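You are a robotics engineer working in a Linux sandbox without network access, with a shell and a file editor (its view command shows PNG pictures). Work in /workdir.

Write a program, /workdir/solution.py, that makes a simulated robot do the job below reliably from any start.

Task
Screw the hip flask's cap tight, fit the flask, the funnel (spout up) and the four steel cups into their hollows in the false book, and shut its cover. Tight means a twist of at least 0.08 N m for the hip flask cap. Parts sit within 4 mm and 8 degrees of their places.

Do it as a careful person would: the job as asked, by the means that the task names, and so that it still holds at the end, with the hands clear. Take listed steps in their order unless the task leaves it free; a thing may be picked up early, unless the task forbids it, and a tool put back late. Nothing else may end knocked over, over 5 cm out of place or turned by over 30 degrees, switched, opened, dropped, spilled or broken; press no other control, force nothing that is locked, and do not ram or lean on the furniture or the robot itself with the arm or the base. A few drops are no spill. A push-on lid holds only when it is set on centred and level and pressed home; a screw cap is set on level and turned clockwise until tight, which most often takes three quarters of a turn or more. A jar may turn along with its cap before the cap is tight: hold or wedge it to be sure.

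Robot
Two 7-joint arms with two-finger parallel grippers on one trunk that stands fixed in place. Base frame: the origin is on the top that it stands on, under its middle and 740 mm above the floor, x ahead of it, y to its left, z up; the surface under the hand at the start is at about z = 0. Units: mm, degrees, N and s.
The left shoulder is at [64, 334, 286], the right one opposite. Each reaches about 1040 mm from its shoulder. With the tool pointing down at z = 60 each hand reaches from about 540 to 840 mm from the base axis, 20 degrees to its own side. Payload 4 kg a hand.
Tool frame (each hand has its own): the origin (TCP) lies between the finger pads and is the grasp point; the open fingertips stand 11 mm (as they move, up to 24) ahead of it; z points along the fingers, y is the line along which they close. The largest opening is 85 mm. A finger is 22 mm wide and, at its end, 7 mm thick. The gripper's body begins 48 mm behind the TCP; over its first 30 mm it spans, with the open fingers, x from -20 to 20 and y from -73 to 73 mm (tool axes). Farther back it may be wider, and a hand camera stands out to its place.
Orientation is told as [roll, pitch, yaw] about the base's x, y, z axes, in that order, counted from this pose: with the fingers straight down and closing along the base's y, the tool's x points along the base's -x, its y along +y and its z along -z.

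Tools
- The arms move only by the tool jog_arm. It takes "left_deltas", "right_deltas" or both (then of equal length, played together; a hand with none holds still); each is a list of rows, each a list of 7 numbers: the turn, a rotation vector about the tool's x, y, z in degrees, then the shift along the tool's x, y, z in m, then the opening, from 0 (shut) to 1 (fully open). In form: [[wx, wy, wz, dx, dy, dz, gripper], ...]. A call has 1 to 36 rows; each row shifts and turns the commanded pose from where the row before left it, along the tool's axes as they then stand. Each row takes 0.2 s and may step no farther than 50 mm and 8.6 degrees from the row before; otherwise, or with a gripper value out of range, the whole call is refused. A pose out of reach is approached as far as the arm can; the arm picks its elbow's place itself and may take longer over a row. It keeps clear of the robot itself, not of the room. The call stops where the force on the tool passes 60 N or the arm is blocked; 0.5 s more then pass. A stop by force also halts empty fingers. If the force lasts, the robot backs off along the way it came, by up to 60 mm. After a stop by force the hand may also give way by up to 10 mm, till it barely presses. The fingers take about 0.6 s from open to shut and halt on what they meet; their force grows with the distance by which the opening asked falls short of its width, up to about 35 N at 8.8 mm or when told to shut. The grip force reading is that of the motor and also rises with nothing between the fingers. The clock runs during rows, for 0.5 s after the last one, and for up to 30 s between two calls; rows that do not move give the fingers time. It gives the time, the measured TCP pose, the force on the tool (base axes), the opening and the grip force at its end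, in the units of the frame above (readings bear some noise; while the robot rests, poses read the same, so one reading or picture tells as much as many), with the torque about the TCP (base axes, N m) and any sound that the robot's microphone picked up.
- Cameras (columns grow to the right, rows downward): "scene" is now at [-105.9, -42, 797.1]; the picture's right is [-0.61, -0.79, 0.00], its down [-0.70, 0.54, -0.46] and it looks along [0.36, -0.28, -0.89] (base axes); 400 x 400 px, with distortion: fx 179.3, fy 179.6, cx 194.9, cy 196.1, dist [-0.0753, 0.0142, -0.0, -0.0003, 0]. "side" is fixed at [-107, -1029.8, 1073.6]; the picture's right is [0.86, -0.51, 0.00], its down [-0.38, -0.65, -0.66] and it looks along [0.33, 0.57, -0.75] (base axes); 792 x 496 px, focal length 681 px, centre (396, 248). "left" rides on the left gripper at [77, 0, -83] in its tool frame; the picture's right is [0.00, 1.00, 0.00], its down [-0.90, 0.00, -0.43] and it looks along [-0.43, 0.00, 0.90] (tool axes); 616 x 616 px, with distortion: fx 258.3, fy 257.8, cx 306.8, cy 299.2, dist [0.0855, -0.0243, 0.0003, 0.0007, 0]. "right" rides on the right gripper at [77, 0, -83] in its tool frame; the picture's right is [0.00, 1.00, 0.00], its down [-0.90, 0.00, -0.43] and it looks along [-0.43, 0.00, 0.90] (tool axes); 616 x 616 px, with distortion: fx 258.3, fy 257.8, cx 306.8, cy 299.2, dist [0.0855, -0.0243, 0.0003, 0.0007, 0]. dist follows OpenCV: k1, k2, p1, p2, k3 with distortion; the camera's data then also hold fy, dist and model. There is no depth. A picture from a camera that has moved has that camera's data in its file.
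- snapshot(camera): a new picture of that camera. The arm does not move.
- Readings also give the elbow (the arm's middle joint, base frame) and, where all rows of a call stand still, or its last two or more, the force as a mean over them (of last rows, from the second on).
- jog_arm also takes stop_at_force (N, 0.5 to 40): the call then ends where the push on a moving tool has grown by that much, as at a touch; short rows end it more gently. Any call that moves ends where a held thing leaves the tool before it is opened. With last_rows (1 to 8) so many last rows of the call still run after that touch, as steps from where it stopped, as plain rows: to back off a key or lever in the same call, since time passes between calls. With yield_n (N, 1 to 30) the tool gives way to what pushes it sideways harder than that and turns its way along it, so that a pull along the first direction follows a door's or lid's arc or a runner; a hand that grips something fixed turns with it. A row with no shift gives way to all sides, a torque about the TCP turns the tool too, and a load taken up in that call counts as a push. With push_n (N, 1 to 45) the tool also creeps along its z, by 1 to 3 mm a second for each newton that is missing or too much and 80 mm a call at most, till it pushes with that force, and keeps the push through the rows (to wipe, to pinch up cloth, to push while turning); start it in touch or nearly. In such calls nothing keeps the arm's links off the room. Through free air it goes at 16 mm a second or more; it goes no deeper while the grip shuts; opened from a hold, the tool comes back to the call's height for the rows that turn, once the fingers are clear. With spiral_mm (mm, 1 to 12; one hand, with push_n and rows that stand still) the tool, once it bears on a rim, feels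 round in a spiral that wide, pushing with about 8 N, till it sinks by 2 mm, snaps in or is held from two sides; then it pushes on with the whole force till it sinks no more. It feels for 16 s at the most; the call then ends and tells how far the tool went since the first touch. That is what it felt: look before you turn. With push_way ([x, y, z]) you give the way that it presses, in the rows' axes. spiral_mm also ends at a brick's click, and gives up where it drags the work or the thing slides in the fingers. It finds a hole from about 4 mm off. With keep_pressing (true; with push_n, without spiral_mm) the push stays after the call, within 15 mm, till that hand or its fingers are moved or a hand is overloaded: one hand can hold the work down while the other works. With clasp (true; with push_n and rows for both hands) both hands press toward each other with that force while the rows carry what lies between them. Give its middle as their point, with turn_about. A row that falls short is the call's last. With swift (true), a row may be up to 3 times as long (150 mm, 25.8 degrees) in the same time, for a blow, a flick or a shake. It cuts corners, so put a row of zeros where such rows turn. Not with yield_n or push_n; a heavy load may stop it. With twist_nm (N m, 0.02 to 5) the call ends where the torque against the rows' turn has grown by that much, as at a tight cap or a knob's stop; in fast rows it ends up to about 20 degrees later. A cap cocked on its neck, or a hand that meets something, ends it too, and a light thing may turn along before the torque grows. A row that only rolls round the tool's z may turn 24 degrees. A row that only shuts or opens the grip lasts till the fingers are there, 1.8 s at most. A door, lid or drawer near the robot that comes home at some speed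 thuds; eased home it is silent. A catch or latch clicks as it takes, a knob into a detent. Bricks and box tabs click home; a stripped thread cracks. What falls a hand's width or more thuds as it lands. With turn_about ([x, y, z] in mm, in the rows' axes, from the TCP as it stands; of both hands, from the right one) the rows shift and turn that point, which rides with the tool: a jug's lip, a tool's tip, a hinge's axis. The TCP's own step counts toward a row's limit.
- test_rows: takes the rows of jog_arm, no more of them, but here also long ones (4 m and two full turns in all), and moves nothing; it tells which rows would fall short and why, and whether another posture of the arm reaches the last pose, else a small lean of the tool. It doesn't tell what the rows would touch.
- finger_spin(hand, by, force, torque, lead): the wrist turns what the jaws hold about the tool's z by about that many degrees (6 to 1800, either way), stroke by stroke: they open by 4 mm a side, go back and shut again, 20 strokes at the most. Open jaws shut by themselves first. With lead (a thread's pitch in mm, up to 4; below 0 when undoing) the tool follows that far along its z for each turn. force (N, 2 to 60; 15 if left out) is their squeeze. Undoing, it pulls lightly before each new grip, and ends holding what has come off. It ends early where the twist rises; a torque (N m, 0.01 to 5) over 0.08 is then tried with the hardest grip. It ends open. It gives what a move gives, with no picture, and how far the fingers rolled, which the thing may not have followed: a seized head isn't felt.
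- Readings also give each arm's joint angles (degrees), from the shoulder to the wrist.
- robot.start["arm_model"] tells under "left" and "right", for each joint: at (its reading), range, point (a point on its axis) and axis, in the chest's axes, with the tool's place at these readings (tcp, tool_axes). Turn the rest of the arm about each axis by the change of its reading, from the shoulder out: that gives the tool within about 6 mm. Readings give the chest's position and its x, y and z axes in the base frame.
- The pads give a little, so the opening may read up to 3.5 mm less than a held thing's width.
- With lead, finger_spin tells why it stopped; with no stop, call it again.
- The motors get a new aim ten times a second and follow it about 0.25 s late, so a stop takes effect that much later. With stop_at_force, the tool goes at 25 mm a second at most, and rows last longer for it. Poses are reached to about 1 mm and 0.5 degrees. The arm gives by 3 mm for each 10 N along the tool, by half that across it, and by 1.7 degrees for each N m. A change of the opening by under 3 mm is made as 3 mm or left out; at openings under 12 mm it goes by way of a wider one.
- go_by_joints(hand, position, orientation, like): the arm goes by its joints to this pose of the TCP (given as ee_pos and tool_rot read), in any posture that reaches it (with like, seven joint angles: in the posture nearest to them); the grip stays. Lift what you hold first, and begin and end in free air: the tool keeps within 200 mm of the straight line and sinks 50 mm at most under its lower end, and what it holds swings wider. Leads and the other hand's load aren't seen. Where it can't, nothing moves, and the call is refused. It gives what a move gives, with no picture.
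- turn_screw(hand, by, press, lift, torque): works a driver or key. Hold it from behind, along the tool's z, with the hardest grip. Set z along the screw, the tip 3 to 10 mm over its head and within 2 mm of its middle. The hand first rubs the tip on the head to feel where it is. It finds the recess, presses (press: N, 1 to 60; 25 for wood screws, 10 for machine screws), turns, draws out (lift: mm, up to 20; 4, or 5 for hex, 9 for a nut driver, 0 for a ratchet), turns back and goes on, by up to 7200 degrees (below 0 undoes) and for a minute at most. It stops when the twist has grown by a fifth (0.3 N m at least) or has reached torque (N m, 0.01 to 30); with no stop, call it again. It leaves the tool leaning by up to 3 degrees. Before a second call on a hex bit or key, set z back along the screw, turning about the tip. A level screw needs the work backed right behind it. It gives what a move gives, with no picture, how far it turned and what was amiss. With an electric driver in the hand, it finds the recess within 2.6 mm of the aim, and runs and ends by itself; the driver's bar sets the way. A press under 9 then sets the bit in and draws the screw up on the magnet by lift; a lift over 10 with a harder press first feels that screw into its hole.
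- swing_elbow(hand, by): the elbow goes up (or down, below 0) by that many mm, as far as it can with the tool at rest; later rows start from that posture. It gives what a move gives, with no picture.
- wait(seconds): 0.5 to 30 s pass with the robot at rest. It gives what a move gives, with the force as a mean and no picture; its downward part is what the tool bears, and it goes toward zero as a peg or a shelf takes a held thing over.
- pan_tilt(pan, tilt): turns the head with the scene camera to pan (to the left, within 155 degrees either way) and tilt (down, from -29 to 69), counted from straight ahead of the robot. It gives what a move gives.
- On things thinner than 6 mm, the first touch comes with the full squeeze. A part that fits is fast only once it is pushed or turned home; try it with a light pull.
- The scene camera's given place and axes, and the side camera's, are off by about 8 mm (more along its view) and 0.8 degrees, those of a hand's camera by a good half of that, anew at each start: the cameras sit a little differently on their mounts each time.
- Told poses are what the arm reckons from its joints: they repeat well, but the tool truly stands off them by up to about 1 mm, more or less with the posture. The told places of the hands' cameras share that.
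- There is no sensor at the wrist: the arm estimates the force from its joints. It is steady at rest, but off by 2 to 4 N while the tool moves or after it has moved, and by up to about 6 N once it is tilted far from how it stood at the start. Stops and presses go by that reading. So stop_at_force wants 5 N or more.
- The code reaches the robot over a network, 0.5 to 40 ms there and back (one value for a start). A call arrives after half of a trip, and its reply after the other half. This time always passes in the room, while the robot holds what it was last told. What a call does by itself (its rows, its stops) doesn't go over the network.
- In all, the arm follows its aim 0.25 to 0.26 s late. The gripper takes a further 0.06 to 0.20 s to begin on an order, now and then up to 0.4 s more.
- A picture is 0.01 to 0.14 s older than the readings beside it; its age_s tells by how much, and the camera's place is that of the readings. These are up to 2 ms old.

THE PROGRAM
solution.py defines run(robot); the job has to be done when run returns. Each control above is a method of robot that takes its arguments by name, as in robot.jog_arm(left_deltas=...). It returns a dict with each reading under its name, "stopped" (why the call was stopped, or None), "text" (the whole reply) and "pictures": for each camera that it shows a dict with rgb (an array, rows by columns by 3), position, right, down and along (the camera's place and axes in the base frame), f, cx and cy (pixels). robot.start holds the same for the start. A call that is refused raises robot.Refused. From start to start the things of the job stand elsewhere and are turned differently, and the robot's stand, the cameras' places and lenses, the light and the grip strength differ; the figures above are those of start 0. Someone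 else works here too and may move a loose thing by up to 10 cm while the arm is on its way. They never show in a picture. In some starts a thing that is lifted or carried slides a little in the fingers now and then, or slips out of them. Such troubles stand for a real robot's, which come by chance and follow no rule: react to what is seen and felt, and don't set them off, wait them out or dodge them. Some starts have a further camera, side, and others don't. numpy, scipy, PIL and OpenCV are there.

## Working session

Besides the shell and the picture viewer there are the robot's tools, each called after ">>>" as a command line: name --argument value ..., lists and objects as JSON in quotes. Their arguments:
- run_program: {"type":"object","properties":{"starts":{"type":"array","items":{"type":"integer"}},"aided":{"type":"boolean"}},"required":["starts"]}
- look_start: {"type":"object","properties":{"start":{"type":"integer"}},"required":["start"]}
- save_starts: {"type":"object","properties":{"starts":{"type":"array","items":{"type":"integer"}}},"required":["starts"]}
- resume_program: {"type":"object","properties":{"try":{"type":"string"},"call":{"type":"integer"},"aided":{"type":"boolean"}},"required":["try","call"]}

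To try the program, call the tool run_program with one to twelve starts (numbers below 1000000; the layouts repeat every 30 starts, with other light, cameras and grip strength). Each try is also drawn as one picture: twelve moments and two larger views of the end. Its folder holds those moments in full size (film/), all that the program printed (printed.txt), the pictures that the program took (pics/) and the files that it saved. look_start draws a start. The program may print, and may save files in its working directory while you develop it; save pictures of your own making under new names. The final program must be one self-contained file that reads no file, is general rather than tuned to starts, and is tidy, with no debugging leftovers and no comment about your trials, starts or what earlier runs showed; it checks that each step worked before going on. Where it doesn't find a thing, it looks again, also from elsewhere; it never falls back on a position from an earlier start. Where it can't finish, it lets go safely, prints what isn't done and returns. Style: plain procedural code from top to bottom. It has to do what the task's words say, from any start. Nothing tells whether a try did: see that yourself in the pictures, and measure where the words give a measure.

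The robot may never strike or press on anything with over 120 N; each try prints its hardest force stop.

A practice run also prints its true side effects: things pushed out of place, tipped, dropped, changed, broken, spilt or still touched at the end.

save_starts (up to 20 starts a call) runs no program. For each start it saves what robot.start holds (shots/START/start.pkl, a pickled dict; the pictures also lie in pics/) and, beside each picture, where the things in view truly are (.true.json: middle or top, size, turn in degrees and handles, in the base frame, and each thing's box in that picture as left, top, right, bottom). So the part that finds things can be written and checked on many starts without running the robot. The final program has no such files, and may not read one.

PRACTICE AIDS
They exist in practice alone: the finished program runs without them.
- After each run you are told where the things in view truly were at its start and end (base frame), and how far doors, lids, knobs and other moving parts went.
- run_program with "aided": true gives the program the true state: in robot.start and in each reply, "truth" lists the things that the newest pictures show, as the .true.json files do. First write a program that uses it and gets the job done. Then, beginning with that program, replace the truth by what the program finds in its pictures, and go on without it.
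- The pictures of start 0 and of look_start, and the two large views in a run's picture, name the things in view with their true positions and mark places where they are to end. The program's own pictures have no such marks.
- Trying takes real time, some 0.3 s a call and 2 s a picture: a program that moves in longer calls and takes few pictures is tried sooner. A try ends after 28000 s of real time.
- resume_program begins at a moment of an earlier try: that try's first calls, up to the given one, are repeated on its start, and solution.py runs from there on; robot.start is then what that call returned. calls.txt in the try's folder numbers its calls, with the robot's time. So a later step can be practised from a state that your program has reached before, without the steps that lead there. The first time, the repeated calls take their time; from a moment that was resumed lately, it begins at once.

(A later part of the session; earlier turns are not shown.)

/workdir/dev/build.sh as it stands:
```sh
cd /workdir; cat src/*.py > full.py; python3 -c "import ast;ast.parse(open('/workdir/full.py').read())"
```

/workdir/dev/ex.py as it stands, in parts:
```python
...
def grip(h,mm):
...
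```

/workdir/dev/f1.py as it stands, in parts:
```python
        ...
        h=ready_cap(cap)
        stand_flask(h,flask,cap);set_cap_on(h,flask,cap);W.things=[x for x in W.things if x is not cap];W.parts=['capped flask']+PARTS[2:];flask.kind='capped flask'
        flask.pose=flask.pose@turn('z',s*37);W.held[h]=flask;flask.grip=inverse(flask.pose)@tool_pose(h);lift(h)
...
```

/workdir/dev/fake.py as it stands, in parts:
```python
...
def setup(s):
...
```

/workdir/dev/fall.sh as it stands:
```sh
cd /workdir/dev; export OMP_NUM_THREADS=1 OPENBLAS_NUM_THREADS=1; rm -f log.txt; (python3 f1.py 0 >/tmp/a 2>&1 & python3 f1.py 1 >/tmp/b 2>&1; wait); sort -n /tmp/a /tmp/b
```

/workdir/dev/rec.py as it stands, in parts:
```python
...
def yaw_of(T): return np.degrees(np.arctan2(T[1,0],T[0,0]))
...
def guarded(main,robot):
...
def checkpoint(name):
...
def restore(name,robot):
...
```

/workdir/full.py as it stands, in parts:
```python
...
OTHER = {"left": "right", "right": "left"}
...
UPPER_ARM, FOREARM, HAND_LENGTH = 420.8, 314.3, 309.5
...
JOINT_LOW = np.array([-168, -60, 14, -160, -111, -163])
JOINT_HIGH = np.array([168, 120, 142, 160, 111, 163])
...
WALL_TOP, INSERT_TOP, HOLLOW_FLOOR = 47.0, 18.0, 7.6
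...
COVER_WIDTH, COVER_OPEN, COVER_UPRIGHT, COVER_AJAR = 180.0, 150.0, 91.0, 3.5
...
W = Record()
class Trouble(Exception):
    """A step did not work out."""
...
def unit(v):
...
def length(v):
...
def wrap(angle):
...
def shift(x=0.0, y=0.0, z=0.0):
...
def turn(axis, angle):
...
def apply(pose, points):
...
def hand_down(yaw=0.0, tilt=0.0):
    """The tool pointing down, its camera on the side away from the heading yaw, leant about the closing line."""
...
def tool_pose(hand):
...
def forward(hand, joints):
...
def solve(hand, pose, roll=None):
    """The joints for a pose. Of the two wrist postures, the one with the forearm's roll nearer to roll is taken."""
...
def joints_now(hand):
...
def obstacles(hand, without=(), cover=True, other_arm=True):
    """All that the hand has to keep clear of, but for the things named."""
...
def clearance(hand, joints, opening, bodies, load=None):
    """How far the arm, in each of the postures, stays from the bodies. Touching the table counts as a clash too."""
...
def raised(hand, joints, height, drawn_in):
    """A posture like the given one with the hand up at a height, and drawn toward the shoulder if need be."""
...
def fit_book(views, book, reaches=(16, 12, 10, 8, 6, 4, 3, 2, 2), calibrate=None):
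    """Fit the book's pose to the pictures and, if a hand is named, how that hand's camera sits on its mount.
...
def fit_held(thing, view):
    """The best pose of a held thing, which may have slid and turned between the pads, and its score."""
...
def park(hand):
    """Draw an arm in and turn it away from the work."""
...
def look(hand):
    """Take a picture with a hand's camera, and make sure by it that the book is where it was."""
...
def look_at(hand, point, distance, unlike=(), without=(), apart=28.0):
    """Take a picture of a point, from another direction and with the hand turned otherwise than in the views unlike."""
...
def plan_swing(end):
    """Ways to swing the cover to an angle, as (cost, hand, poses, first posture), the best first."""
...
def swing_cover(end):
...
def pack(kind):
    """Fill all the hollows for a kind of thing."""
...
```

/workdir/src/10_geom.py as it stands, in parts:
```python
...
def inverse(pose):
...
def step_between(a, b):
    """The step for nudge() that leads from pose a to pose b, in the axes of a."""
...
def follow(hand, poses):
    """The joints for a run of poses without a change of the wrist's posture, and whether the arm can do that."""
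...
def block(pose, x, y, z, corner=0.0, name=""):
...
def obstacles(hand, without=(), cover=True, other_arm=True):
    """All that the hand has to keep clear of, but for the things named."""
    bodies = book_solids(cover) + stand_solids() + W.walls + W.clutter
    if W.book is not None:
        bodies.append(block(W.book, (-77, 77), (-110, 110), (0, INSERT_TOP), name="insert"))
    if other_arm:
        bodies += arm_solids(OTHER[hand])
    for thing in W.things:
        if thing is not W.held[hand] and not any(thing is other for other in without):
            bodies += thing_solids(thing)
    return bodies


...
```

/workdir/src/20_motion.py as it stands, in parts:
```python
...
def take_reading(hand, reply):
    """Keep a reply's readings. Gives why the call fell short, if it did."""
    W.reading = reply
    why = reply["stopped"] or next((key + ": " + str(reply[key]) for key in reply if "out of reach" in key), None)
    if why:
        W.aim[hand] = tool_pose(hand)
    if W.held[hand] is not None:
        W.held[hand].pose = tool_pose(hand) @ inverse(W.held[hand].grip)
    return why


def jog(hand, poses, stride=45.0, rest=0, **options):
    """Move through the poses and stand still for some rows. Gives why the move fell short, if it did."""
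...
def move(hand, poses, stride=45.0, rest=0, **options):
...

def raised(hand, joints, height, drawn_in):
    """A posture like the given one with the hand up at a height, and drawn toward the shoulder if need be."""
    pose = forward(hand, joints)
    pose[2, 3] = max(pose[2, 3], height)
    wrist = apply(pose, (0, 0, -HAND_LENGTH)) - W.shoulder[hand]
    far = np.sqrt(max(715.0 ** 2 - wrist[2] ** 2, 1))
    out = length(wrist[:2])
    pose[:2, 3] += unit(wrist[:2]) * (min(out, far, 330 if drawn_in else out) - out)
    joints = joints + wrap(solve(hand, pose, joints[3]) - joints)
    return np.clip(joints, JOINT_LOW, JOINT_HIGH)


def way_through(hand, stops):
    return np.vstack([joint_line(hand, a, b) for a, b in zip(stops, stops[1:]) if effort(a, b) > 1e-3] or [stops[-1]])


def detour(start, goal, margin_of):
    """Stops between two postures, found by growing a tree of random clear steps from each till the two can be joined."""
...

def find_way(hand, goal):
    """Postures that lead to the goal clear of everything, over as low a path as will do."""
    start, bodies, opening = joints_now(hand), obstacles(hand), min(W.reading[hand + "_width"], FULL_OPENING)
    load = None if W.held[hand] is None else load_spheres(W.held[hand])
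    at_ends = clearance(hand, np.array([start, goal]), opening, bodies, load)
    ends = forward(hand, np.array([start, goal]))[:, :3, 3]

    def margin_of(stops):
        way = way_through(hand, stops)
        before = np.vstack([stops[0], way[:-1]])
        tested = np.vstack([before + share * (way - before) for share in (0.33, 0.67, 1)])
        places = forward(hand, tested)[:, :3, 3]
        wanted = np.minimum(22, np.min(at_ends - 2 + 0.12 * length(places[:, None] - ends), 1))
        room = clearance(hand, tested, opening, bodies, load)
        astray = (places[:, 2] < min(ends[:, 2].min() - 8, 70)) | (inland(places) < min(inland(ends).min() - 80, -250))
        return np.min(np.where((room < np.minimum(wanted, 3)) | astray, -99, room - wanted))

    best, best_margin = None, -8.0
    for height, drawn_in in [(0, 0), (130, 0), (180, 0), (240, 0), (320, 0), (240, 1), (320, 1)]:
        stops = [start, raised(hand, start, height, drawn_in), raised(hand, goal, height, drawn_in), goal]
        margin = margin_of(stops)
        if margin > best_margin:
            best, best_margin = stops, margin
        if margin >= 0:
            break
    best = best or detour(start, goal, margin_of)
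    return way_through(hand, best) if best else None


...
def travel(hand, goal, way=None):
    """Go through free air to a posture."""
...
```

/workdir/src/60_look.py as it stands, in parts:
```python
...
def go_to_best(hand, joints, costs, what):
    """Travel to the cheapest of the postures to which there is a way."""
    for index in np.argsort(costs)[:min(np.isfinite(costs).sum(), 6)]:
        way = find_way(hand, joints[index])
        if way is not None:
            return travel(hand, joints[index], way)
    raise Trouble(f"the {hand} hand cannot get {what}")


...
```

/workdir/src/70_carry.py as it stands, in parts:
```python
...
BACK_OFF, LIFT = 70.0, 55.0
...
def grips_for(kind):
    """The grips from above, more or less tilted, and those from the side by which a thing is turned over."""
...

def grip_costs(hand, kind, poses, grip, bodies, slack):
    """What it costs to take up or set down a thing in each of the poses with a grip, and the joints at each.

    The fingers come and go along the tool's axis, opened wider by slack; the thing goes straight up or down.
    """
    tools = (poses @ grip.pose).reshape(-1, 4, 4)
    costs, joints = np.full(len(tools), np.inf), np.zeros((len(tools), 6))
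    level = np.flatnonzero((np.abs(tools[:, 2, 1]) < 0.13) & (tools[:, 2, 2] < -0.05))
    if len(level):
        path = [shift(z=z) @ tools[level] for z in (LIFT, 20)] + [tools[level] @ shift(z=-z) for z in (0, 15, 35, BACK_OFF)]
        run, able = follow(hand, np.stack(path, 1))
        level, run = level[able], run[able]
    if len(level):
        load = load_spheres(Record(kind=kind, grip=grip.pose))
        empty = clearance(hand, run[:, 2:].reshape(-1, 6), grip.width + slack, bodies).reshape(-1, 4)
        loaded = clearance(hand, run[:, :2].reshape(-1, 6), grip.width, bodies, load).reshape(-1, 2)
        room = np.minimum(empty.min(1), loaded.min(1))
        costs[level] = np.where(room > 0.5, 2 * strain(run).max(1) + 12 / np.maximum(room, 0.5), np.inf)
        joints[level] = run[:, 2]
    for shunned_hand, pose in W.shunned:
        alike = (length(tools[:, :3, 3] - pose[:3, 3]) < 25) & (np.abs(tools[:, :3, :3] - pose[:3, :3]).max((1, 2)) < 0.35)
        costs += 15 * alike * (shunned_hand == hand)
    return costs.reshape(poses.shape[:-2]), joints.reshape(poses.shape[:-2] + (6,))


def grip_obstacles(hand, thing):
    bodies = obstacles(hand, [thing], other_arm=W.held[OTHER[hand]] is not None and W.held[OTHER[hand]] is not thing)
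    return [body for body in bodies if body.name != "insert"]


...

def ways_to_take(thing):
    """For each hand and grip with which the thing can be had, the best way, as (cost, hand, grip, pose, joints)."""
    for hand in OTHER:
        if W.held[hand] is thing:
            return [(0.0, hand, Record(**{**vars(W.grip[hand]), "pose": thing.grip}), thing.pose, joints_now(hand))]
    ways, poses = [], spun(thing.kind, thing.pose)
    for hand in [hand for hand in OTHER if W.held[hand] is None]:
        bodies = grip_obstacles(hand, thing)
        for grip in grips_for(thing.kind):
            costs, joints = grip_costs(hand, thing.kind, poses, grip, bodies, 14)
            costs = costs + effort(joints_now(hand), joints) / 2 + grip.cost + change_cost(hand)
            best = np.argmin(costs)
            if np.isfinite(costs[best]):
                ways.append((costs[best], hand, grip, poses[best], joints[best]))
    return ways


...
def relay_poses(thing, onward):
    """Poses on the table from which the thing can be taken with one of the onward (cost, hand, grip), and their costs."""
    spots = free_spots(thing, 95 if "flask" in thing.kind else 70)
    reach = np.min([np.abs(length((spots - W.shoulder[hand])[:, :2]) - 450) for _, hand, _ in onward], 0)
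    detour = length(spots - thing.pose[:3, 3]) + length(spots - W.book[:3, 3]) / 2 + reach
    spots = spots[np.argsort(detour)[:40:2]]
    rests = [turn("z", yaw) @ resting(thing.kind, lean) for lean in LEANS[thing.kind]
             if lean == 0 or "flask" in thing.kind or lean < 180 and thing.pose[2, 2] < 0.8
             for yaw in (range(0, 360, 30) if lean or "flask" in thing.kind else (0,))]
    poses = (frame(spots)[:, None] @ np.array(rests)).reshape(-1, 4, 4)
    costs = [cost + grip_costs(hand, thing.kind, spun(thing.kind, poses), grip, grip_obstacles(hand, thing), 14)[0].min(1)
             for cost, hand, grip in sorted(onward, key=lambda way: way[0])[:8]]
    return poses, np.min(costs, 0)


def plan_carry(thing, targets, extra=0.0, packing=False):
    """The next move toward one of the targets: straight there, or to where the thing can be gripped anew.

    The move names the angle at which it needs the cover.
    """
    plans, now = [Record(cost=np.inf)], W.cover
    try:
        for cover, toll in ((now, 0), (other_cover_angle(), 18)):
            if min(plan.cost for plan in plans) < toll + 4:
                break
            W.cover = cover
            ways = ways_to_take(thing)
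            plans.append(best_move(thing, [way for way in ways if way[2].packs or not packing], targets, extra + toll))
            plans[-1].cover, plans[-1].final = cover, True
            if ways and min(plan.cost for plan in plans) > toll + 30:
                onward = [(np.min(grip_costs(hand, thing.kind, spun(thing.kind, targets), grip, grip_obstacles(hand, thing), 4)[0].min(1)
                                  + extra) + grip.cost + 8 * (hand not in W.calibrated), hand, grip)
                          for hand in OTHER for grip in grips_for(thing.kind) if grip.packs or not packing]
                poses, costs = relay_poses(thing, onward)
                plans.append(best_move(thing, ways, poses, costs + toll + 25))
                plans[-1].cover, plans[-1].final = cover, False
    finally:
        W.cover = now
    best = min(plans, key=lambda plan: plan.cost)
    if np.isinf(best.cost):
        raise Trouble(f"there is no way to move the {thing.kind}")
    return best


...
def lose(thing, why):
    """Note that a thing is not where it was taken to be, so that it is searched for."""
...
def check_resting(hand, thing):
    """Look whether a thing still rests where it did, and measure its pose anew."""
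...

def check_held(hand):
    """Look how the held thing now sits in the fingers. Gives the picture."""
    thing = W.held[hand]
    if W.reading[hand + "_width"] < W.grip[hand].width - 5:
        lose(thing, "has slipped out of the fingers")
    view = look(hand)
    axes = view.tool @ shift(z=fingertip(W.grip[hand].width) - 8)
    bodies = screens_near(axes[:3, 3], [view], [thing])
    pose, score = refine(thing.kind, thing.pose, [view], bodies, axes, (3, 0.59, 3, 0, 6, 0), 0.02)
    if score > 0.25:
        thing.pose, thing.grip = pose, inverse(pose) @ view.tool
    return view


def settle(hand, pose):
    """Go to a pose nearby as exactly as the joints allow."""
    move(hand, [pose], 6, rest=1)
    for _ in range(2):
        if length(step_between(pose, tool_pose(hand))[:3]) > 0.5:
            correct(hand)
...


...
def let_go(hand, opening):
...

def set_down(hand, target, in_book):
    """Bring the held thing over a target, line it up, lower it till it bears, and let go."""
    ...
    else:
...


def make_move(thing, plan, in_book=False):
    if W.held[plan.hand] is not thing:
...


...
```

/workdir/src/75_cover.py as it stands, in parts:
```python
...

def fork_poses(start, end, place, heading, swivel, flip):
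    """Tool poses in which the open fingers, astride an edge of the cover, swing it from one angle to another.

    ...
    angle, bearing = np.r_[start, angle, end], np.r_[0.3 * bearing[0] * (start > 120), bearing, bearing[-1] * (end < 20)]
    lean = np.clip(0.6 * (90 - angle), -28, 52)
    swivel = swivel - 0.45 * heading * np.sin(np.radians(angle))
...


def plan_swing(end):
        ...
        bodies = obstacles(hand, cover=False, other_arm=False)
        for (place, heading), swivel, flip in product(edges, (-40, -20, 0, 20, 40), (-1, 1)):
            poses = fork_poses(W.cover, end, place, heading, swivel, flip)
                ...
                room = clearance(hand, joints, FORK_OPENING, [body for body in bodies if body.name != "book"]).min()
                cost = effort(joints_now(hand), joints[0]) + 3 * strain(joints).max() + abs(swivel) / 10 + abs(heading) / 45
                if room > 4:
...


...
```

```bash
cd /workdir/dev && sed -i 's/stand_flask(h,flask,cap)/stand_flask(h,flask)/' f1.py && timeout 570 sh fall.sh | cut -c1-230
```

```text
0 77s cpu9 RF-15 Rc0 M35]-75w20 FAIL there is no way to move the capped flask ['pack', 'carry', 'plan_carry']
1 217s cpu17 ~NOWAY ~NOWAY ~NOWAY Rc-15 Rc0 M35]-75w58 ~3 ~NOWAY ~3 LG80 RN-15 Ru-15 Ru-15 ~6 Ru-30 ~NOWAY FAIL there is no clear way for the right hand ['pack', 'carry', 'make_move', 'set_down', 'travel']
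2 173s cpu22 ~NOWAY RF-15 Rc0 M35]-75w20 ~NOWAY RG80 RN-15 Ru-15 Ru-15 ~NOWAY FAIL there is no clear way for the right hand ['pack', 'carry', 'make_move', 'tk', 'take', 'travel']
3 217s cpu18 Rc0 M70]-75w20 ~3 ~NOWAY ~NOWAY ~NOWAY ~4 RG80 RN0 Ru15 Ru-15 Ru-15 Ru-30 covr3.5 ok
4 269s cpu21 ~NOWAY RF80 Rc0 M35]-75w20 ~3 ~NOWAY ~NOWAY ~NOWAY ~NOWAY ~NOWAY ~3 RG80 RN0 Ru0 Ru0 Ru-30 Lu-30 covr3.5 ok
5 238s cpu18 ~NOWAY Rc0 M70]-75w20 RG80 RN0 Ru-15 Ru-15 Ru-15 ~4 Ru-15 ~5 ~3 covr3.5 ok
6 232s cpu20 Rc0 M35]-75w58 ~4 ~NOWAY ~NOWAY ~NOWAY ~NOWAY ~NOWAY ~3 RG80 RN0 Ru0 Ru0 Ru-30 covr91.0 Ru-30 covr3.5 ok
7 316s cpu15 Rc90 Rc60 RF90 RF80 Rc0 M35]-75w20 ~4 ~4 RG80 RN0 Ru0 Ru15 Ru-15 Ru-45 covr3.5 ok
8 229s cpu13 Rc0 M35]-75w20 ~4 ~4 RG80 RN0 Ru0 Ru0 Ru-30 Ru-45 covr3.5 ok
9 229s cpu14 Rc0 M35]-75w20 ~NOWAY RG80 RN0 Ru0 Ru-15 Ru-15 Ru-30 covr3.5 ok
10 270s cpu22 ~NOWAY ~NOWAY ~NOWAY Rc0 M35]-75w20 ~NOWAY LG80 LN-15 Lu0 ~4 Lu15 ~3 Ru0 covr91.0 Ru-15 covr3.5 ok
11 259s cpu19 ~NOWAY Rc0 M35]-75w20 ~NOWAY LG80 ~NOWAY RN-15 Ru0 Ru-15 Ru-30 covr91.0 Ru-15 covr3.5 ok
12 185s cpu13 ~NOWAY Rc0 M70]-75w58 ~3 ~NOWAY ~3 RG80 RN0 Ru0 Ru-15 Ru-15 ~NOWAY FAIL there is no clear way for the right hand ['pack', 'carry', 'make_move', 'tk', 'take', 'travel']
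13 223s cpu18 ~NOWAY ~NOWAY ~NOWAY Rc0 M70]-75w20 ~3 ~4 RG80 RN0 Ru0 Ru15 Ru-15 Ru-30 covr3.5 ok
14 252s cpu14 Lc0 M35]-75w20 ~3 LG80 LN0 Lu0 Lu-15 Lu-15 covl91.0 ~3 Ru0 ~4 covr3.5 ok
15 284s cpu18 RF-45 ~4 ~3 Lc0 ~3 M35]-75w20 LG80 RN-15 Ru-15 Ru-30 Ru-30 ~4 Lu-15 ~4 covTno FAIL no hand can swing the cover ['swing_cover']
16 226s cpu18 ~NOWAY Rc0 M35]-75w20 ~NOWAY RG80 covr91.0 RN-15 Ru0 Ru-15 Ru0 ~4 Ru-30 ~NOWAY FAIL there is no clear way for the right hand ['pack', 'carry', 'make_move', 'set_down', 'travel']
17 223s cpu19 ~NOWAY ~NOWAY ~NOWAY ~NOWAY ~NOWAY Rc0 M70]-75w20 RG80 RN-30 Ru-15 Ru-15 Ru-15 Ru-15 covr3.5 ok
18 204s cpu16 ~NOWAY Rc-15 Rc0 M35]-75w58 ~NOWAY RG80 RN0 Ru0 Ru-15 Ru-15 ~NOWAY FAIL there is no clear way for the right hand ['pack', 'carry', 'make_move', 'tk', 'take', 'travel']
19 204s cpu18 RF-45 ~3 Rc0 M35]-75w20 ~4 ~4 RG80 RN-15 Ru-15 Ru-15 Ru-15 ~NOWAY FAIL there is no clear way for the right hand ['pack', 'carry', 'make_move', 'tk', 'take', 'travel']
20 215s cpu14 Rc0 M70]-75w20 RG80 RN-15 Ru-15 Ru-15 Ru-30 Ru-45 covr3.5 ok
21 238s cpu23 ~NOWAY Rc0 M35]-75w20 ~4 ~NOWAY ~NOWAY ~NOWAY ~NOWAY ~NOWAY ~4 RG80 RN0 Ru-15 Ru-15 Ru-15 covr91.0 ~4 Ru-30 ~4 covr3.5 ok
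22 153s cpu20 ~NOWAY ~NOWAY ~NOWAY Rc0 M70]-75w20 ~NOWAY RG80 RN0 Ru0 Ru0 ~NOWAY FAIL there is no clear way for the right hand ['pack', 'carry', 'make_move', 'tk', 'take', 'travel']
23 228s cpu15 Rc0 M35]-75w20 ~4 ~5 RG80 RN-15 Ru0 Ru0 Ru-15 Ru-30 covr3.5 ok
24 247s cpu25 ~NOWAY ~NOWAY ~NOWAY Rc0 M35]-75w20 ~3 ~NOWAY ~NOWAY ~NOWAY ~NOWAY ~NOWAY ~4 RG80 RN0 Ru0 Ru-15 covr91.0 Ru-15 Ru-45 Ru-15 covr3.5 ok
25 252s cpu19 ~NOWAY Rc0 M35]-75w20 ~NOWAY LG80 ~NOWAY RN-15 Ru-15 Ru-15 Ru-15 Ru-30 covr3.5 ok
26 247s cpu16 ~NOWAY Rc-30 Rc0 M70]-75w20 ~NOWAY RG80 RN0 Ru-15 Ru-15 Ru-30 Ru-45 covr3.5 ok
27 227s cpu22 ~NOWAY ~NOWAY ~NOWAY Rc0 M35]-75w58 ~3 ~NOWAY ~NOWAY ~NOWAY ~NOWAY ~NOWAY ~4 RG80 RN-15 Ru0 Ru0 Ru-30 Ru-30 ~3 covr3.5 ok
28 220s cpu19 RF-30 ~3 Rc0 M70]-75w20 ~NOWAY ~NOWAY ~NOWAY RG80 RN0 Ru-15 Ru-15 ~4 Ru-30 ~3 Ru-30 ~NOWAY FAIL there is no clear way for the right hand ['pack', 'carry', 'make_move', 'set_down', 'travel']
29 263s cpu20 covr91.0 Rc0 M35]-75w58 ~4 ~NOWAY ~NOWAY ~NOWAY ~NOWAY ~NOWAY ~4 ~3 covr150.0 RG80 RN-15 Ru-15 Ru-15 Ru-30 Ru-45 covr3.5 ok
```

```bash
cd /workdir/dev && export OMP_NUM_THREADS=1; (for s in 12 22 2 1; do python3 f1.py v $s | grep -v "^$s " | tail -3 | cut -c1-170; done >/tmp/a & for s in 16 18 19 28; do python3 f1.py v $s | tail -3 | cut -c1-170; done > /tmp/b; wait); cat /tmp/a /tmp/b | grep -v TROUBLE; python3 f1.py v 27 | grep detour | cut -c1-170
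```

```text
183.9 plan_carry cup [ -16 -237    0] right tilt -30 w37 cost 19 cover 150 final True to [ 250 -429    7] 
184.8 detour NOWAY [ -9.6  33.4 100.2  -4.3  61.  -12.1] [145.3  26.1 130.8  -6.1  52.9  -4.8] 
151.9 plan_carry cup [ -27 -157    0] right tilt -15 w37 cost 13 cover 150 final True to [ 345 -333    7] 
152.8 detour NOWAY [ -9.1  17.9 125.5   0.   36.6 140.9] [127.   17.9 132.2  -7.3  44.2 -14.1] 
171.8 plan_carry cup [ -10 -210    0] right tilt -30 w37 cost 17 cover 150 final True to [ 343 -146    7] 
172.7 detour NOWAY [ 14.9  19.2 127.6  11.2  46.4  24.2] [138.3  27.1 128.2  -7.8  54.3  -6.5] 
201.5 detour 6 [  5.3  20.  126.1   6.2  48.3  13.5] [145.7  26.7 129.4  -7.6  53.6  -6.2] 
215.6 take right cup tilt -30 w37 f0.1 
217.3 detour NOWAY [144.2  25.3 135.7  -9.1  48.7  -5.9] [ 31.7  39.   99.5  -8.   70.7 -10.6] 
210.3 detour 4 [-16.4  26.7 109.8   0.   43.5  86.6] [127.7  25.2 133.   -1.5  51.7  -1.1] 
224.2 take right cup tilt -30 w37 f0.0 
225.9 detour NOWAY [127.4  24.  139.4  -1.8  46.6  -1. ] [-16.3  33.1 113.1  22.8  59.2  25.5] 
202.8 plan_carry cup [ -37 -229    0] right tilt -30 w37 cost 18 cover 150 final True to [ 308 -440    7] 
203.7 detour NOWAY [  6.4  33.3 100.4  -9.1  59.5 -26.1] [140.9  27.9 126.3  -3.1  55.7  -2.7] 
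203.4 plan_carry cup [ -12 -267    0] right tilt -45 w37 cost 30 cover 150 final True to [ 324 -308    7] 
204.3 detour NOWAY [ 43.6  28.6 109.9 -11.7  53.9 -31.4] [136.7  39.8 121.    0.6  64.2   0.3] 
209.6 detour 3 [ 46.   25.6 129.2 -27.8  50.6 -23.4] [153.5  25.  133.5  -0.9  51.5  -0.7] 
218.0 take right cup tilt -30 w37 f0.0 
219.7 detour NOWAY [153.3  23.8 139.9  -1.2  46.3  -0.7] [-50.8  30.8 118.5  21.1  57.2  21.5] 
0.0 detour NOWAY [-38.2  45.3  39.7   0.   95.  141.8] [120.  -17.6 114.4  -0.   83.2 -90. ] 
0.0 detour NOWAY [-38.2  45.3  39.7   0.   95.  141.8] [135.  -17.6 114.4  -0.   83.2 -90. ] 
0.0 detour NOWAY [-38.2  45.3  39.7   0.   95.  141.8] [135.  -17.6 114.4   0.   83.2  90. ] 
34.8 detour 3 [-30.  -17.6 114.4   0.   83.2  90. ] [-44.8  73.7  60.5  50.8 -38.8 144.9] 
50.6 detour NOWAY [-44.8  73.7  60.5  50.8 -38.8 144.9] [120.  -17.6 114.4  -0.   83.2 -90. ] 
50.6 detour NOWAY [-44.8  73.7  60.5  50.8 -38.8 144.9] [135.  -17.6 114.4  -0.   83.2 -90. ] 
50.6 detour NOWAY [-44.8  73.7  60.5  50.8 -38.8 144.9] [135.  -17.6 114.4   0.   83.2  90. ] 
50.6 detour NOWAY [-44.8  73.7  60.5  50.8 -38.8 144.9] [150.  -17.6 114.4   0.   83.2  90. ] 
50.6 detour NOWAY [-44.8  73.7  60.5  50.8 -38.8 144.9] [150.  -17.6 114.4  -0.   83.2 -90. ] 
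50.6 detour 4 [-44.8  73.7  60.5  50.8 -38.8 144.9] [-30.  -17.6 114.4   0.   83.2  90. ] 
194.9 detour 3 [ 93.7  25.  136.5 -15.6  47.5  -9.8] [  0.4  33.2 112.9 -15.8  61.7 -17.7] 
```

```bash
cd /workdir/dev && export OMP_NUM_THREADS=1; cat > f2.py <<'E'
from fake import *
def who(h,Q,op=51):
    B=obstacles(h)
    for q in Q:
        c=[clearance(h,q[None],op,[b])[0] for b in B];print(np.int32(q),np.int32(forward(h,q)[:3,3]),round(min(c)),B[np.argmin(c)].name,np.argmin(c))
if __name__=='__main__':
  for s,a,b in[(12,[ -9.6,33.4,100.2,-4.3,61.,-12.1],[145.3,26.1,130.8,-6.1,52.9,-4.8]),(22,[ -9.1,17.9,125.5,0.,36.6,140.9],[127.,17.9,132.2,-7.3,44.2,-14.1])]:
    setup(s);park('left');print(joints_now('left'),tool_pose('left')[:3,3]);a,b=np.array(a),np.array(b)
    who('right',np.linspace(a,b,9));who('right',np.linspace(b,raised('right',b,240,0),3))
E
python3 f2.py
```

```text
[-30.  -17.6 114.4   0.   83.2  90. ] [220.2 237.5 340. ]
[ -9  33 100  -4  61 -12] [ 433 -413  121] 51 book 1
[  9  32 104  -4  59 -11] [ 413 -290  116] 27 cover 5
[ 29  31 107  -4  58 -10] [ 357 -189  112] -6 cover 5
[ 48  30 111  -4  57  -9] [ 275 -120  109] -10 cover 5
[ 67  29 115  -5  56  -8] [184 -87 106] 35 cover 5
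[ 87  28 119  -5  55  -7] [ 96 -88 105] 4 trunk 7
[106  27 123  -5  54  -6] [  22 -117  104] -59 trunk 8
[125  27 126  -5  53  -5] [ -28 -164  105] -11 trunk 8
[145  26 130  -6  52  -4] [ -53 -219  106] 43 head 9
[145  26 130  -6  52  -4] [ -53 -219  106] 43 head 9
[145  17 125  -5  67  -6] [ -58 -214  170] 60 book 0
[145   8 119  -4  81  -7] [ -53 -219  240] 50 foot 13
[-45.  -17.6 114.4   0.   83.2  90. ] [190.8 199.2 340. ]
[ -9  17 125   0  36 140] [ 372 -380  124] 60 book 1
[  7  17 126   0  37 121] [ 360 -291  121] 55 book 2
[ 24  17 127  -1  38 102] [ 325 -213  119] 60 book 0
[ 41  17 128  -2  39  82] [ 272 -152  117] 60 book 0
[ 58  17 128  -3  40  63] [ 206 -110  116] 60 book 0
[ 75  17 129  -4  41  44] [136 -91 115] 22 trunk 7
[ 92  17 130  -5  42  24] [ 67 -92 114] 22 trunk 7
[109  17 131  -6  43   5] [   5 -111  114] -30 trunk 8
[127  17 132  -7  44 -14] [ -45 -144  114] 16 trunk 8
[127  17 132  -7  44 -14] [ -45 -144  114] 16 trunk 8
[127  10 125  -6  58 -15] [ -48 -138  174] 8 trunk 8
[127   2 119  -5  72 -17] [ -45 -144  240] 12 trunk 8
```

```bash
cd /workdir && python3 - <<'E'
p='src/20_motion.py';s=open(p).read()
a=s.index("def raised");b=s.index("def way_through")
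s=s[:a]+'''def raised(hand, joints, height, radius, upright=False):
    """A posture like the given one with the hand up at a height and the wrist within a radius of the arm's foot."""
    pose = forward(hand, joints)
    pose[2, 3] = max(pose[2, 3], height)
    if upright:
        pose = shift(*W.shoulder[hand][:2]) @ turn("z", joints[0]) @ shift(radius, 0, height) @ hand_down(-joints[5])
    wrist = apply(pose, (0, 0, -HAND_LENGTH)) - W.shoulder[hand]
    far = np.sqrt(max(715.0 ** 2 - wrist[2] ** 2, 1))
    out = length(wrist[:2])
    pose[:2, 3] += unit(wrist[:2]) * (min(out, far, radius) - out)
    joints = joints + wrap(solve(hand, pose, 0 if upright else joints[3]) - joints)
    return np.clip(joints, JOINT_LOW, JOINT_HIGH)


'''+s[b:]
a=s.index("    best, best_margin = None");b=s.index("        margin = margin_of(stops)")
s=s[:a]+'''    routes = [[(height, 999)] for height in (0, 130, 180, 240, 320)] + [[(240, 330)], [(320, 330)]]
    routes += [[(first, 999), (height, 185, True)] for height in (200, 330) for first in (130, height)]
    best, best_margin = None, -8.0
    for route in routes:
        stops = [start, *(raised(hand, start, *leg) for leg in route), *(raised(hand, goal, *leg) for leg in route[::-1]), goal]
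'''+s[b:]
s=s.replace("def find_way(hand, goal):","def find_way(hand, goal, patient=True):").replace("    best = best or detour(start, goal, margin_of)\n","    if patient and not best:\n        best = detour(start, goal, margin_of)\n")
open(p,'w').write(s)
p='src/60_look.py';s=open(p).read()
s=s.replace('''    for index in np.argsort(costs)[:min(np.isfinite(costs).sum(), 6)]:
        way = find_way(hand, joints[index])''','''    for patient, index in product((False, True), np.argsort(costs)[:min(np.isfinite(costs).sum(), 12)]):
        way = find_way(hand, joints[index], patient)''')
open(p,'w').write(s)
p='src/70_carry.py';s=open(p).read()
s=s.replace("for cost, hand, grip in sorted(onward, key=lambda way: way[0])[:8]]","for cost, hand, grip in onward]")
s=s.replace('''                poses, costs = relay_poses(thing, onward)
''','''                anyhow = [(150, hand, grips_for(thing.kind)[0]) for hand in W.calibrated]
                poses, costs = relay_poses(thing, sorted(onward, key=lambda way: way[0])[:8] + anyhow)
''')
open(p,'w').write(s)
E
sh dev/build.sh; cd dev; export OMP_NUM_THREADS=1; cat > f3.py <<'E'
from f2 import *
setup(15);print(raised('right',np.array([20,30,100,5,50,40.]),200,185,True))
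for p in plan_swing(3.5)[:8]: print(round(p[0]),p[1],p[3])
E
python3 f3.py; python3 f1.py v 15 | tail -8 | cut -c1-170;  timeout 500 sh fall.sh | cut -c1-200
```

```text
[  20.    -8.7  136.4    0.    52.3 -140. ]
217.8 take right cup tilt -30 w37 f0.0 
231.6 plan_carry cup [  11 -492    0] right tilt -30 w37 cost 17 cover 150 final True to [ 218 -127    7] 
243.4 take right cup tilt -30 w37 f0.0 
258.9 plan_carry cup [-19 -95   0] left tilt -15 w37 cost 18 cover 150 final True to [309   6   7] 
266.8 detour 4 [ 30.  -17.6 114.4   0.   83.2  90. ] [-96.1  41.   86.1  -5.3  67.2 -16.5] 
278.9 take left cup tilt -15 w37 f0.1 
280.6 detour 4 [-96.8  40.3  90.6  -5.6  63.4 -16.6] [-62.7  32.8 104.3  16.9  51.4  49.8] 
291.9 swing_cover TROUBLE no hand can swing the cover []
0 329s cpu16 RF-15 Rc0 M35]-75w20 RG80 RG-100 covr91.0 RN-45 ~4 Ru-15 ~4 Ru-15 Ru-30 Lu-30 ~4 covr3.5 ok
1 305s cpu16 Rc-15 Rc0 M35]-75w58 ~3 ~NOWAY ~3 LG80 RN-15 Ru-15 Ru-15 Ru-30 covr91.0 Ru-30 covr3.5 ok
2 305s cpu18 RF-15 Rc0 M35]-75w20 RG80 RN-15 Ru-15 Ru-15 Ru-30 covr91.0 Lu0 ~5 covr3.5 ok
3 221s cpu12 Rc0 M70]-75w20 ~3 RG80 RN0 Ru15 Ru-15 Ru-15 Ru-30 covr3.5 ok
4 276s cpu13 RF80 Rc0 M35]-75w20 ~3 RG80 RN0 Ru0 Ru0 Ru-30 Lu-30 covr3.5 ok
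5 242s cpu13 Rc0 M70]-75w20 RG80 RN0 Ru-15 Ru-15 Ru-15 Ru-15 ~3 covr3.5 ok
6 236s cpu12 Rc0 M35]-75w58 ~4 RG80 RN0 Ru0 Ru0 Ru-30 covr91.0 Ru-30 covr3.5 ok
7 316s cpu16 Rc90 Rc60 RF90 RF80 Rc0 M35]-75w20 ~4 ~4 RG80 RN0 Ru0 Ru15 Ru-15 Ru-45 covr3.5 ok
8 229s cpu10 Rc0 M35]-75w20 ~4 ~4 RG80 RN0 Ru0 Ru0 Ru-30 Ru-45 covr3.5 ok
9 229s cpu12 Rc0 M35]-75w20 RG80 RN0 Ru0 Ru-15 Ru-15 Ru-30 covr3.5 ok
10 270s cpu16 Rc0 M35]-75w20 LG80 LN-15 Lu0 ~4 Lu15 ~3 Ru0 covr91.0 Ru-15 covr3.5 ok
11 263s cpu13 Rc0 M35]-75w20 LG80 RN-15 Ru0 Ru-15 Ru-30 covr91.0 Ru-15 covr3.5 ok
12 246s cpu12 Rc0 M70]-75w58 ~3 ~NOWAY ~3 RG80 RN0 Ru0 Ru-15 Ru-15 Ru-30 covr3.5 ok
13 223s cpu13 Rc0 M70]-75w20 ~3 ~4 RG80 RN0 Ru0 Ru15 Ru-15 Ru-30 covr3.5 ok
14 220s cpu14 Lc0 M35]-75w20 LG80 LN0 Lu0 Lu-15 Lu-15 covl91.0 ~3 Ru0 ~NOWAY FAIL there is no clear way for the right hand ['pack', 'carry', 'make_move', 'set_down', 'travel']
15 292s cpu13 RF-45 ~3 Lc0 ~3 M35]-75w20 LG80 RN-15 Ru-15 Ru-30 Ru-30 ~4 Lu-15 ~4 covTno FAIL no hand can swing the cover ['swing_cover']
16 279s cpu12 Rc0 M35]-75w20 RG80 covr91.0 RN-15 Ru0 Ru-15 Ru0 Ru-30 covr3.5 ok
17 223s cpu13 Rc0 M70]-75w20 RG80 RN-30 Ru-15 Ru-15 Ru-15 Ru-15 covr3.5 ok
18 263s cpu12 Rc-15 Rc0 M35]-75w58 RG80 RN0 Ru0 Ru-15 Ru-15 Ru-30 covr3.5 ok
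19 273s cpu15 RF-45 Rc0 M35]-75w20 ~4 RG80 RN-15 Ru-15 Ru-15 Ru-15 Ru-45 covr3.5 ok
20 215s cpu11 Rc0 M70]-75w20 RG80 RN-15 Ru-15 Ru-15 Ru-30 Ru-45 covr3.5 ok
21 241s cpu14 Rc0 M35]-75w20 ~4 RG80 RN0 Ru-15 Ru-15 Ru-15 covr91.0 Ru-30 ~4 covr3.5 ok
22 243s cpu12 Rc0 M70]-75w20 RG80 RN0 Ru0 Ru0 Ru-15 Ru-30 covr3.5 ok
23 228s cpu13 Rc0 M35]-75w20 ~4 ~5 RG80 RN-15 Ru0 Ru0 Ru-15 Ru-30 covr3.5 ok
24 250s cpu15 Rc0 M35]-75w20 ~3 RG80 RN0 Ru0 Ru-15 covr91.0 Ru-15 Ru-45 Ru-15 covr3.5 ok
25 270s cpu12 Rc0 M35]-75w20 LG80 RN-15 Ru-15 Ru-15 Ru-15 Ru-30 covr3.5 ok
26 247s cpu12 Rc-30 Rc0 M70]-75w20 RG80 RN0 Ru-15 Ru-15 Ru-30 Ru-45 covr3.5 ok
27 231s cpu13 Rc0 M35]-75w58 ~3 RG80 RN-15 Ru0 Ru0 Ru-30 Ru-30 ~3 covr3.5 ok
28 260s cpu13 RF-30 Rc0 M70]-75w20 RG80 RN0 Ru-15 Ru-15 ~4 Ru-30 Ru-30 covTno FAIL no hand can swing the cover ['swing_cover']
29 263s cpu19 covr91.0 Rc0 M35]-75w58 ~4 ~NOWAY ~NOWAY ~NOWAY ~NOWAY ~NOWAY ~4 ~3 covr150.0 RG80 RN-15 Ru-15 Ru-15 Ru-30 Ru-45 covr3.5 ok
```

```bash
cd /workdir && sed -i 's/hand_down(-joints\[5\])/hand_down(180 - joints[5])/' src/20_motion.py && sh dev/build.sh; cd dev; export OMP_NUM_THREADS=1; cat > f3.py <<'E'
from f2 import *
for s in range(int(sys.argv[1]),30,2):
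    setup(s);o=[];T=W.things
    for a,b in((150,3.5),(150,91),(91,3.5),(91,150)):
        W.things=T if b>50 else []
        W.cover=a;P=plan_swing(b);o.append(f"{sum(p[1]=='left' for p in P)}/{sum(p[1]=='right' for p in P)}")
    print(s,round(yaw_of(W.book)),*o,end=' | ')
E
(python3 f3.py 0 >/tmp/a & python3 f3.py 1 >/tmp/b; wait); cat /tmp/a /tmp/b
```

```text
0 132 0/4 0/40 0/10 0/40 | 2 -48 0/2 0/2 0/12 0/2 | 4 -4 0/3 1/8 0/4 1/8 | 6 -10 1/5 3/9 1/42 3/9 | 8 -107 0/11 0/11 0/20 0/10 | 10 110 0/11 0/16 0/11 0/20 | 12 -85 0/11 4/11 0/15 4/10 | 14 -42 4/0 4/0 44/8 4/0 | 16 32 0/10 0/14 3/26 0/14 | 18 -52 0/10 9/13 0/21 8/13 | 20 -136 1/2 3/4 2/12 2/5 | 22 -150 1/2 2/3 2/11 2/3 | 24 -60 0/9 0/11 0/23 2/11 | 26 160 0/2 0/4 0/7 0/4 | 28 -178 0/0 0/0 1/8 0/0 | 1 -43 0/4 0/4 0/14 0/2 | 3 -132 0/1 1/3 1/11 1/3 | 5 -152 0/1 0/2 1/8 0/2 | 7 -18 0/4 1/10 0/4 1/10 | 9 -77 0/8 8/14 0/15 7/15 | 11 64 0/12 0/15 0/15 0/15 | 13 -136 1/2 3/5 1/11 2/5 | 15 146 0/0 0/7 2/11 0/11 | 17 -129 0/1 0/4 1/11 0/4 | 19 173 0/3 0/10 1/8 0/10 | 21 -75 0/5 0/18 0/13 0/20 | 23 49 0/3 0/12 3/21 0/12 | 25 142 0/3 0/36 0/10 0/36 | 27 -61 0/13 12/13 0/17 14/13 | 29 136 0/2 0/30 0/10 0/29 | 
```

```bash
cd /workdir && python3 - <<'E'
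p='src/75_cover.py';s=open(p).read()
s=s.replace("def fork_poses(start, end, place, heading, swivel, flip):","def fork_poses(start, end, place, heading, swivel, steepness, flip):")
s=s.replace("lean = np.clip(0.6 * (90 - angle), -28, 52)","lean = np.interp(angle, (3.5, 90, 90 + 1300 / steepness), (52, 28 - steepness, -steepness))")
s=s.replace("for (place, heading), swivel, flip in product(edges, (-40, -20, 0, 20, 40), (-1, 1)):","for (place, heading), swivel, steepness, flip in product(edges, (-40, -20, 0, 20, 40), (28, 42), (-1, 1)):")
s=s.replace("place, heading, swivel, flip)\n","place, heading, swivel, steepness, flip)\n").replace("abs(swivel) / 10 + abs(heading) / 45","(abs(swivel) + 3 * steepness) / 10 + abs(heading) / 45")
open(p,'w').write(s)
E
sh dev/build.sh; cd dev; export OMP_NUM_THREADS=1;(python3 f3.py 0 >/tmp/a & python3 f3.py 1 >/tmp/b; wait); cat /tmp/a /tmp/b
```

```text
0 132 0/11 0/78 4/20 0/83 | 2 -48 0/6 3/6 0/26 2/6 | 4 -4 0/4 3/16 0/8 2/16 | 6 -10 1/9 4/17 1/78 4/16 | 8 -107 0/23 0/23 0/52 0/22 | 10 110 0/22 0/30 7/22 0/34 | 12 -85 0/23 4/23 0/34 4/22 | 14 -42 6/0 7/0 87/21 7/0 | 16 32 0/20 0/27 7/64 0/27 | 18 -52 0/21 16/26 0/50 15/26 | 20 -136 2/8 10/40 3/24 9/41 | 22 -150 1/4 4/6 3/25 4/6 | 24 -60 0/18 0/23 0/56 2/22 | 26 160 0/4 0/39 0/15 0/38 | 28 -178 1/4 2/37 3/16 2/38 | 1 -43 0/12 7/14 0/33 2/7 | 3 -132 0/2 4/15 2/22 4/15 | 5 -152 0/5 0/17 3/17 0/17 | 7 -18 0/5 1/20 0/6 2/20 | 9 -77 0/18 13/24 0/32 11/25 | 11 64 0/25 0/30 3/39 0/30 | 13 -136 2/3 5/8 3/24 4/8 | 15 146 0/0 0/14 5/22 0/20 | 17 -129 0/2 1/6 2/21 0/6 | 19 173 0/6 0/37 3/17 0/37 | 21 -75 0/11 20/27 0/27 19/33 | 23 49 0/6 0/23 10/49 0/23 | 25 142 0/9 0/67 3/20 0/74 | 27 -61 0/25 12/25 0/47 14/25 | 29 136 0/8 0/71 2/20 0/71 | 
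```

```bash
cd /workdir && python3 - <<'E'
p='src/70_carry.py';s=open(p).read()
a=s.index("def check_held");b=s.index("def settle")
s=s[:a]+'''def check_held(hand):
    """Look how the held thing now sits in the fingers. Gives the picture."""
    thing, view = W.held[hand], look(hand)
    pose, score = fit_held(thing, view)
    if score > 0.3:
        thing.pose, thing.grip = pose, inverse(pose) @ view.tool
    return view


'''+s[b:]
a=s.index("def set_down");b=s.index("def make_move")
s=s[:a]+'''def line_up(hand, target, height):
    """Hold the thing at a height over a target, looking again as long as it is found to have slid in the fingers."""
    thing = W.held[hand]
    for _ in range(3):
        before = thing.grip
        if np.isinf(grip_costs(hand, thing.kind, target[None], held_grip(hand), grip_obstacles(hand, thing), 2, -2.0)[0][0]):
            move(hand, [shift(z=LIFT - thing.pose[2, 3] + target[2, 3]) @ W.aim[hand]], 12)
            raise Trouble(f"the {thing.kind} has slid too far in the fingers")
        move(hand, [shift(z=height) @ target @ thing.grip], 12, rest=1)
        view = check_held(hand)
        if length(step_between(before, thing.grip)) < 6:
            break
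    return view


def set_down(hand, target, in_book):
    """Bring the held thing over a target, line it up, lower it till it bears, and let go."""
    thing, seat = W.held[hand], inverse(W.book) @ target
    W.shunned.append((hand, target @ thing.grip))
    travel(hand, follow(hand, shift(z=[0, LIFT]) @ target @ thing.grip)[0][1])
    check_held(hand)
    for attempt in range(3):
        target = W.book @ seat if in_book else target
        view = line_up(hand, target, 18)
        if in_book:
            book, count, _ = fit_book([view], W.book, (4, 3, 2))
            target = (book if count > 40 else W.book) @ seat
            settle(hand, shift(z=14) @ target @ thing.grip)
        tool = target @ thing.grip
        jog(hand, [shift(z=-2) @ tool], 3, stop_at_force=7)
        if tool_pose(hand)[2, 3] < tool[2, 3] + 3.5:
            break
    else:
        move(hand, [shift(z=LIFT) @ tool], 12)
        raise Trouble(f"the {thing.kind} does not go down into its place")
    W.shunned.pop()
    let_go(hand, W.grip[hand].width + (5 if in_book else 9))
    thing.pose = target
    if not in_book:
        check_resting(hand, thing)


'''+s[b:]
s=s.replace('''def ways_to_take(thing):''','''def held_grip(hand):
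    return Record(**{**vars(W.grip[hand]), "pose": W.held[hand].grip})


def ways_to_take(thing):''').replace('''[(0.0, hand, Record(**{**vars(W.grip[hand]), "pose": thing.grip}), thing.pose''','''[(0.0, hand, held_grip(hand), thing.pose''')
s=s.replace("def grip_costs(hand, kind, poses, grip, bodies, slack):","def grip_costs(hand, kind, poses, grip, bodies, slack, least_room=0.5):").replace("np.where(room > 0.5, 2 * strain","np.where(room > least_room, 2 * strain")
s=s.replace('''    bodies = obstacles(hand, [thing], other_arm=W.held[OTHER[hand]] is not None and W.held[OTHER[hand]] is not thing)
    return [body for body in bodies if body.name != "insert"]
''','''    return obstacles(hand, [thing], other_arm=False)
''')
open(p,'w').write(s)
p='src/10_geom.py';s=open(p).read()
s=s.replace('''        bodies.append(block(W.book, (-77, 77), (-110, 110), (0, INSERT_TOP), name="insert"))''','''        bodies += [block(W.book, (-77, 77), y, (0, INSERT_TOP), name="insert") for y in ((-110, -60), (-24, 110))]''')
open(p,'w').write(s)
p='src/20_motion.py';s=open(p).read()
s=s.replace('''        W.held[hand].pose = tool_pose(hand) @ inverse(W.held[hand].grip)
''','''        W.held[hand].pose = tool_pose(hand) @ inverse(W.held[hand].grip)
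    for side, thing in W.held.items():
        if thing is not None and reply[side + "_width"] < W.grip[side].width - 6:
            lose(thing, "has slipped out of the fingers")
''')
open(p,'w').write(s)
E
sh dev/build.sh; cat > solution.py <<'E'
import sys; sys.path.insert(0,'/workdir/dev')
from rec import *
def run(robot): guarded(main,robot)
def main(robot):
    restore('tight',robot)
    for k in('capped flask','funnel','cup'):
        for i in range(3):
            try: pack(k);break
            except Trouble as e: print(e)
    checkpoint('packed')
    V=[]
    for i in range(3): V.append(look_at('right',apply(W.book,(0,0,25)),230,V))
    swing_cover(COVER_AJAR)
    look('right');look_at('right',apply(W.book,(0,0,25)),230)
E
```

```text
(no output)
```

>>> resume_program --try "024_start9" --call 103 --aided true

```text
start 9: the program ran to its end; ended at 499 s after 245 calls; force stops 0; side effects: none; picture: runs/025_start9/film.png
truly, at the start (base frame, mm): false book middle [387.0, -287.0, 24.0], turned -77.0 degrees; hip flask middle [272.0, -589.0, 53.0], turned 12.0 degrees; small steel funnel middle [363.0, -573.0, 19.0], turned -133.0 degrees; steel cup middle [285.0, -454.0, 18.0], turned -139.0 degrees; steel cup middle [483.0, -529.0, 18.0], turned 156.0 degrees; steel cup middle [158.0, -81.0, 18.0], turned 53.0 degrees; steel cup middle [31.0, -206.0, 18.0], turned 104.0 degrees; hip flask cap middle [373.0, -664.0, 8.0], turned -16.0 degrees; book cover middle [349.0, -123.0, 94.0], turned to 150.0 degrees (shut 0.0, open 150.0)
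truly, at the end (base frame, mm): false book middle [388.0, -288.0, 24.0], turned -77.0 degrees; hip flask middle [345.0, -268.0, 16.0], turned -76.0 degrees; small steel funnel middle [455.0, -240.0, 25.0], turned -91.0 degrees; steel cup middle [372.0, -339.0, 24.0], turned -140.0 degrees; steel cup middle [425.0, -326.0, 24.0], turned -161.0 degrees; steel cup middle [305.0, -288.0, 42.0], turned -168.0 degrees; steel cup middle [31.0, -206.0, 18.0], turned 104.0 degrees; hip flask cap middle [394.0, -255.0, 16.0], turned -76.0 degrees; book cover middle [387.0, -287.0, 64.0], turned to 9.7 degrees (shut 0.0, open 150.0)
truly, parts that move: book cover turns from 0 (shut) to 150 (open) degrees: 150 at the start, 9.7 to 150 on the way, 9.7 at the end
the capped flask has slid too far in the fingers
   REFUSED go_by_joints it found no way there; nothing moved
the right arm cannot take that posture: it found no way there; nothing moved
the cup has slid too far in the fingers
the cup does not go down into its place
the cup does not go down into its place
CHECKPOINT packed 224
real 373 sim 499.4
```

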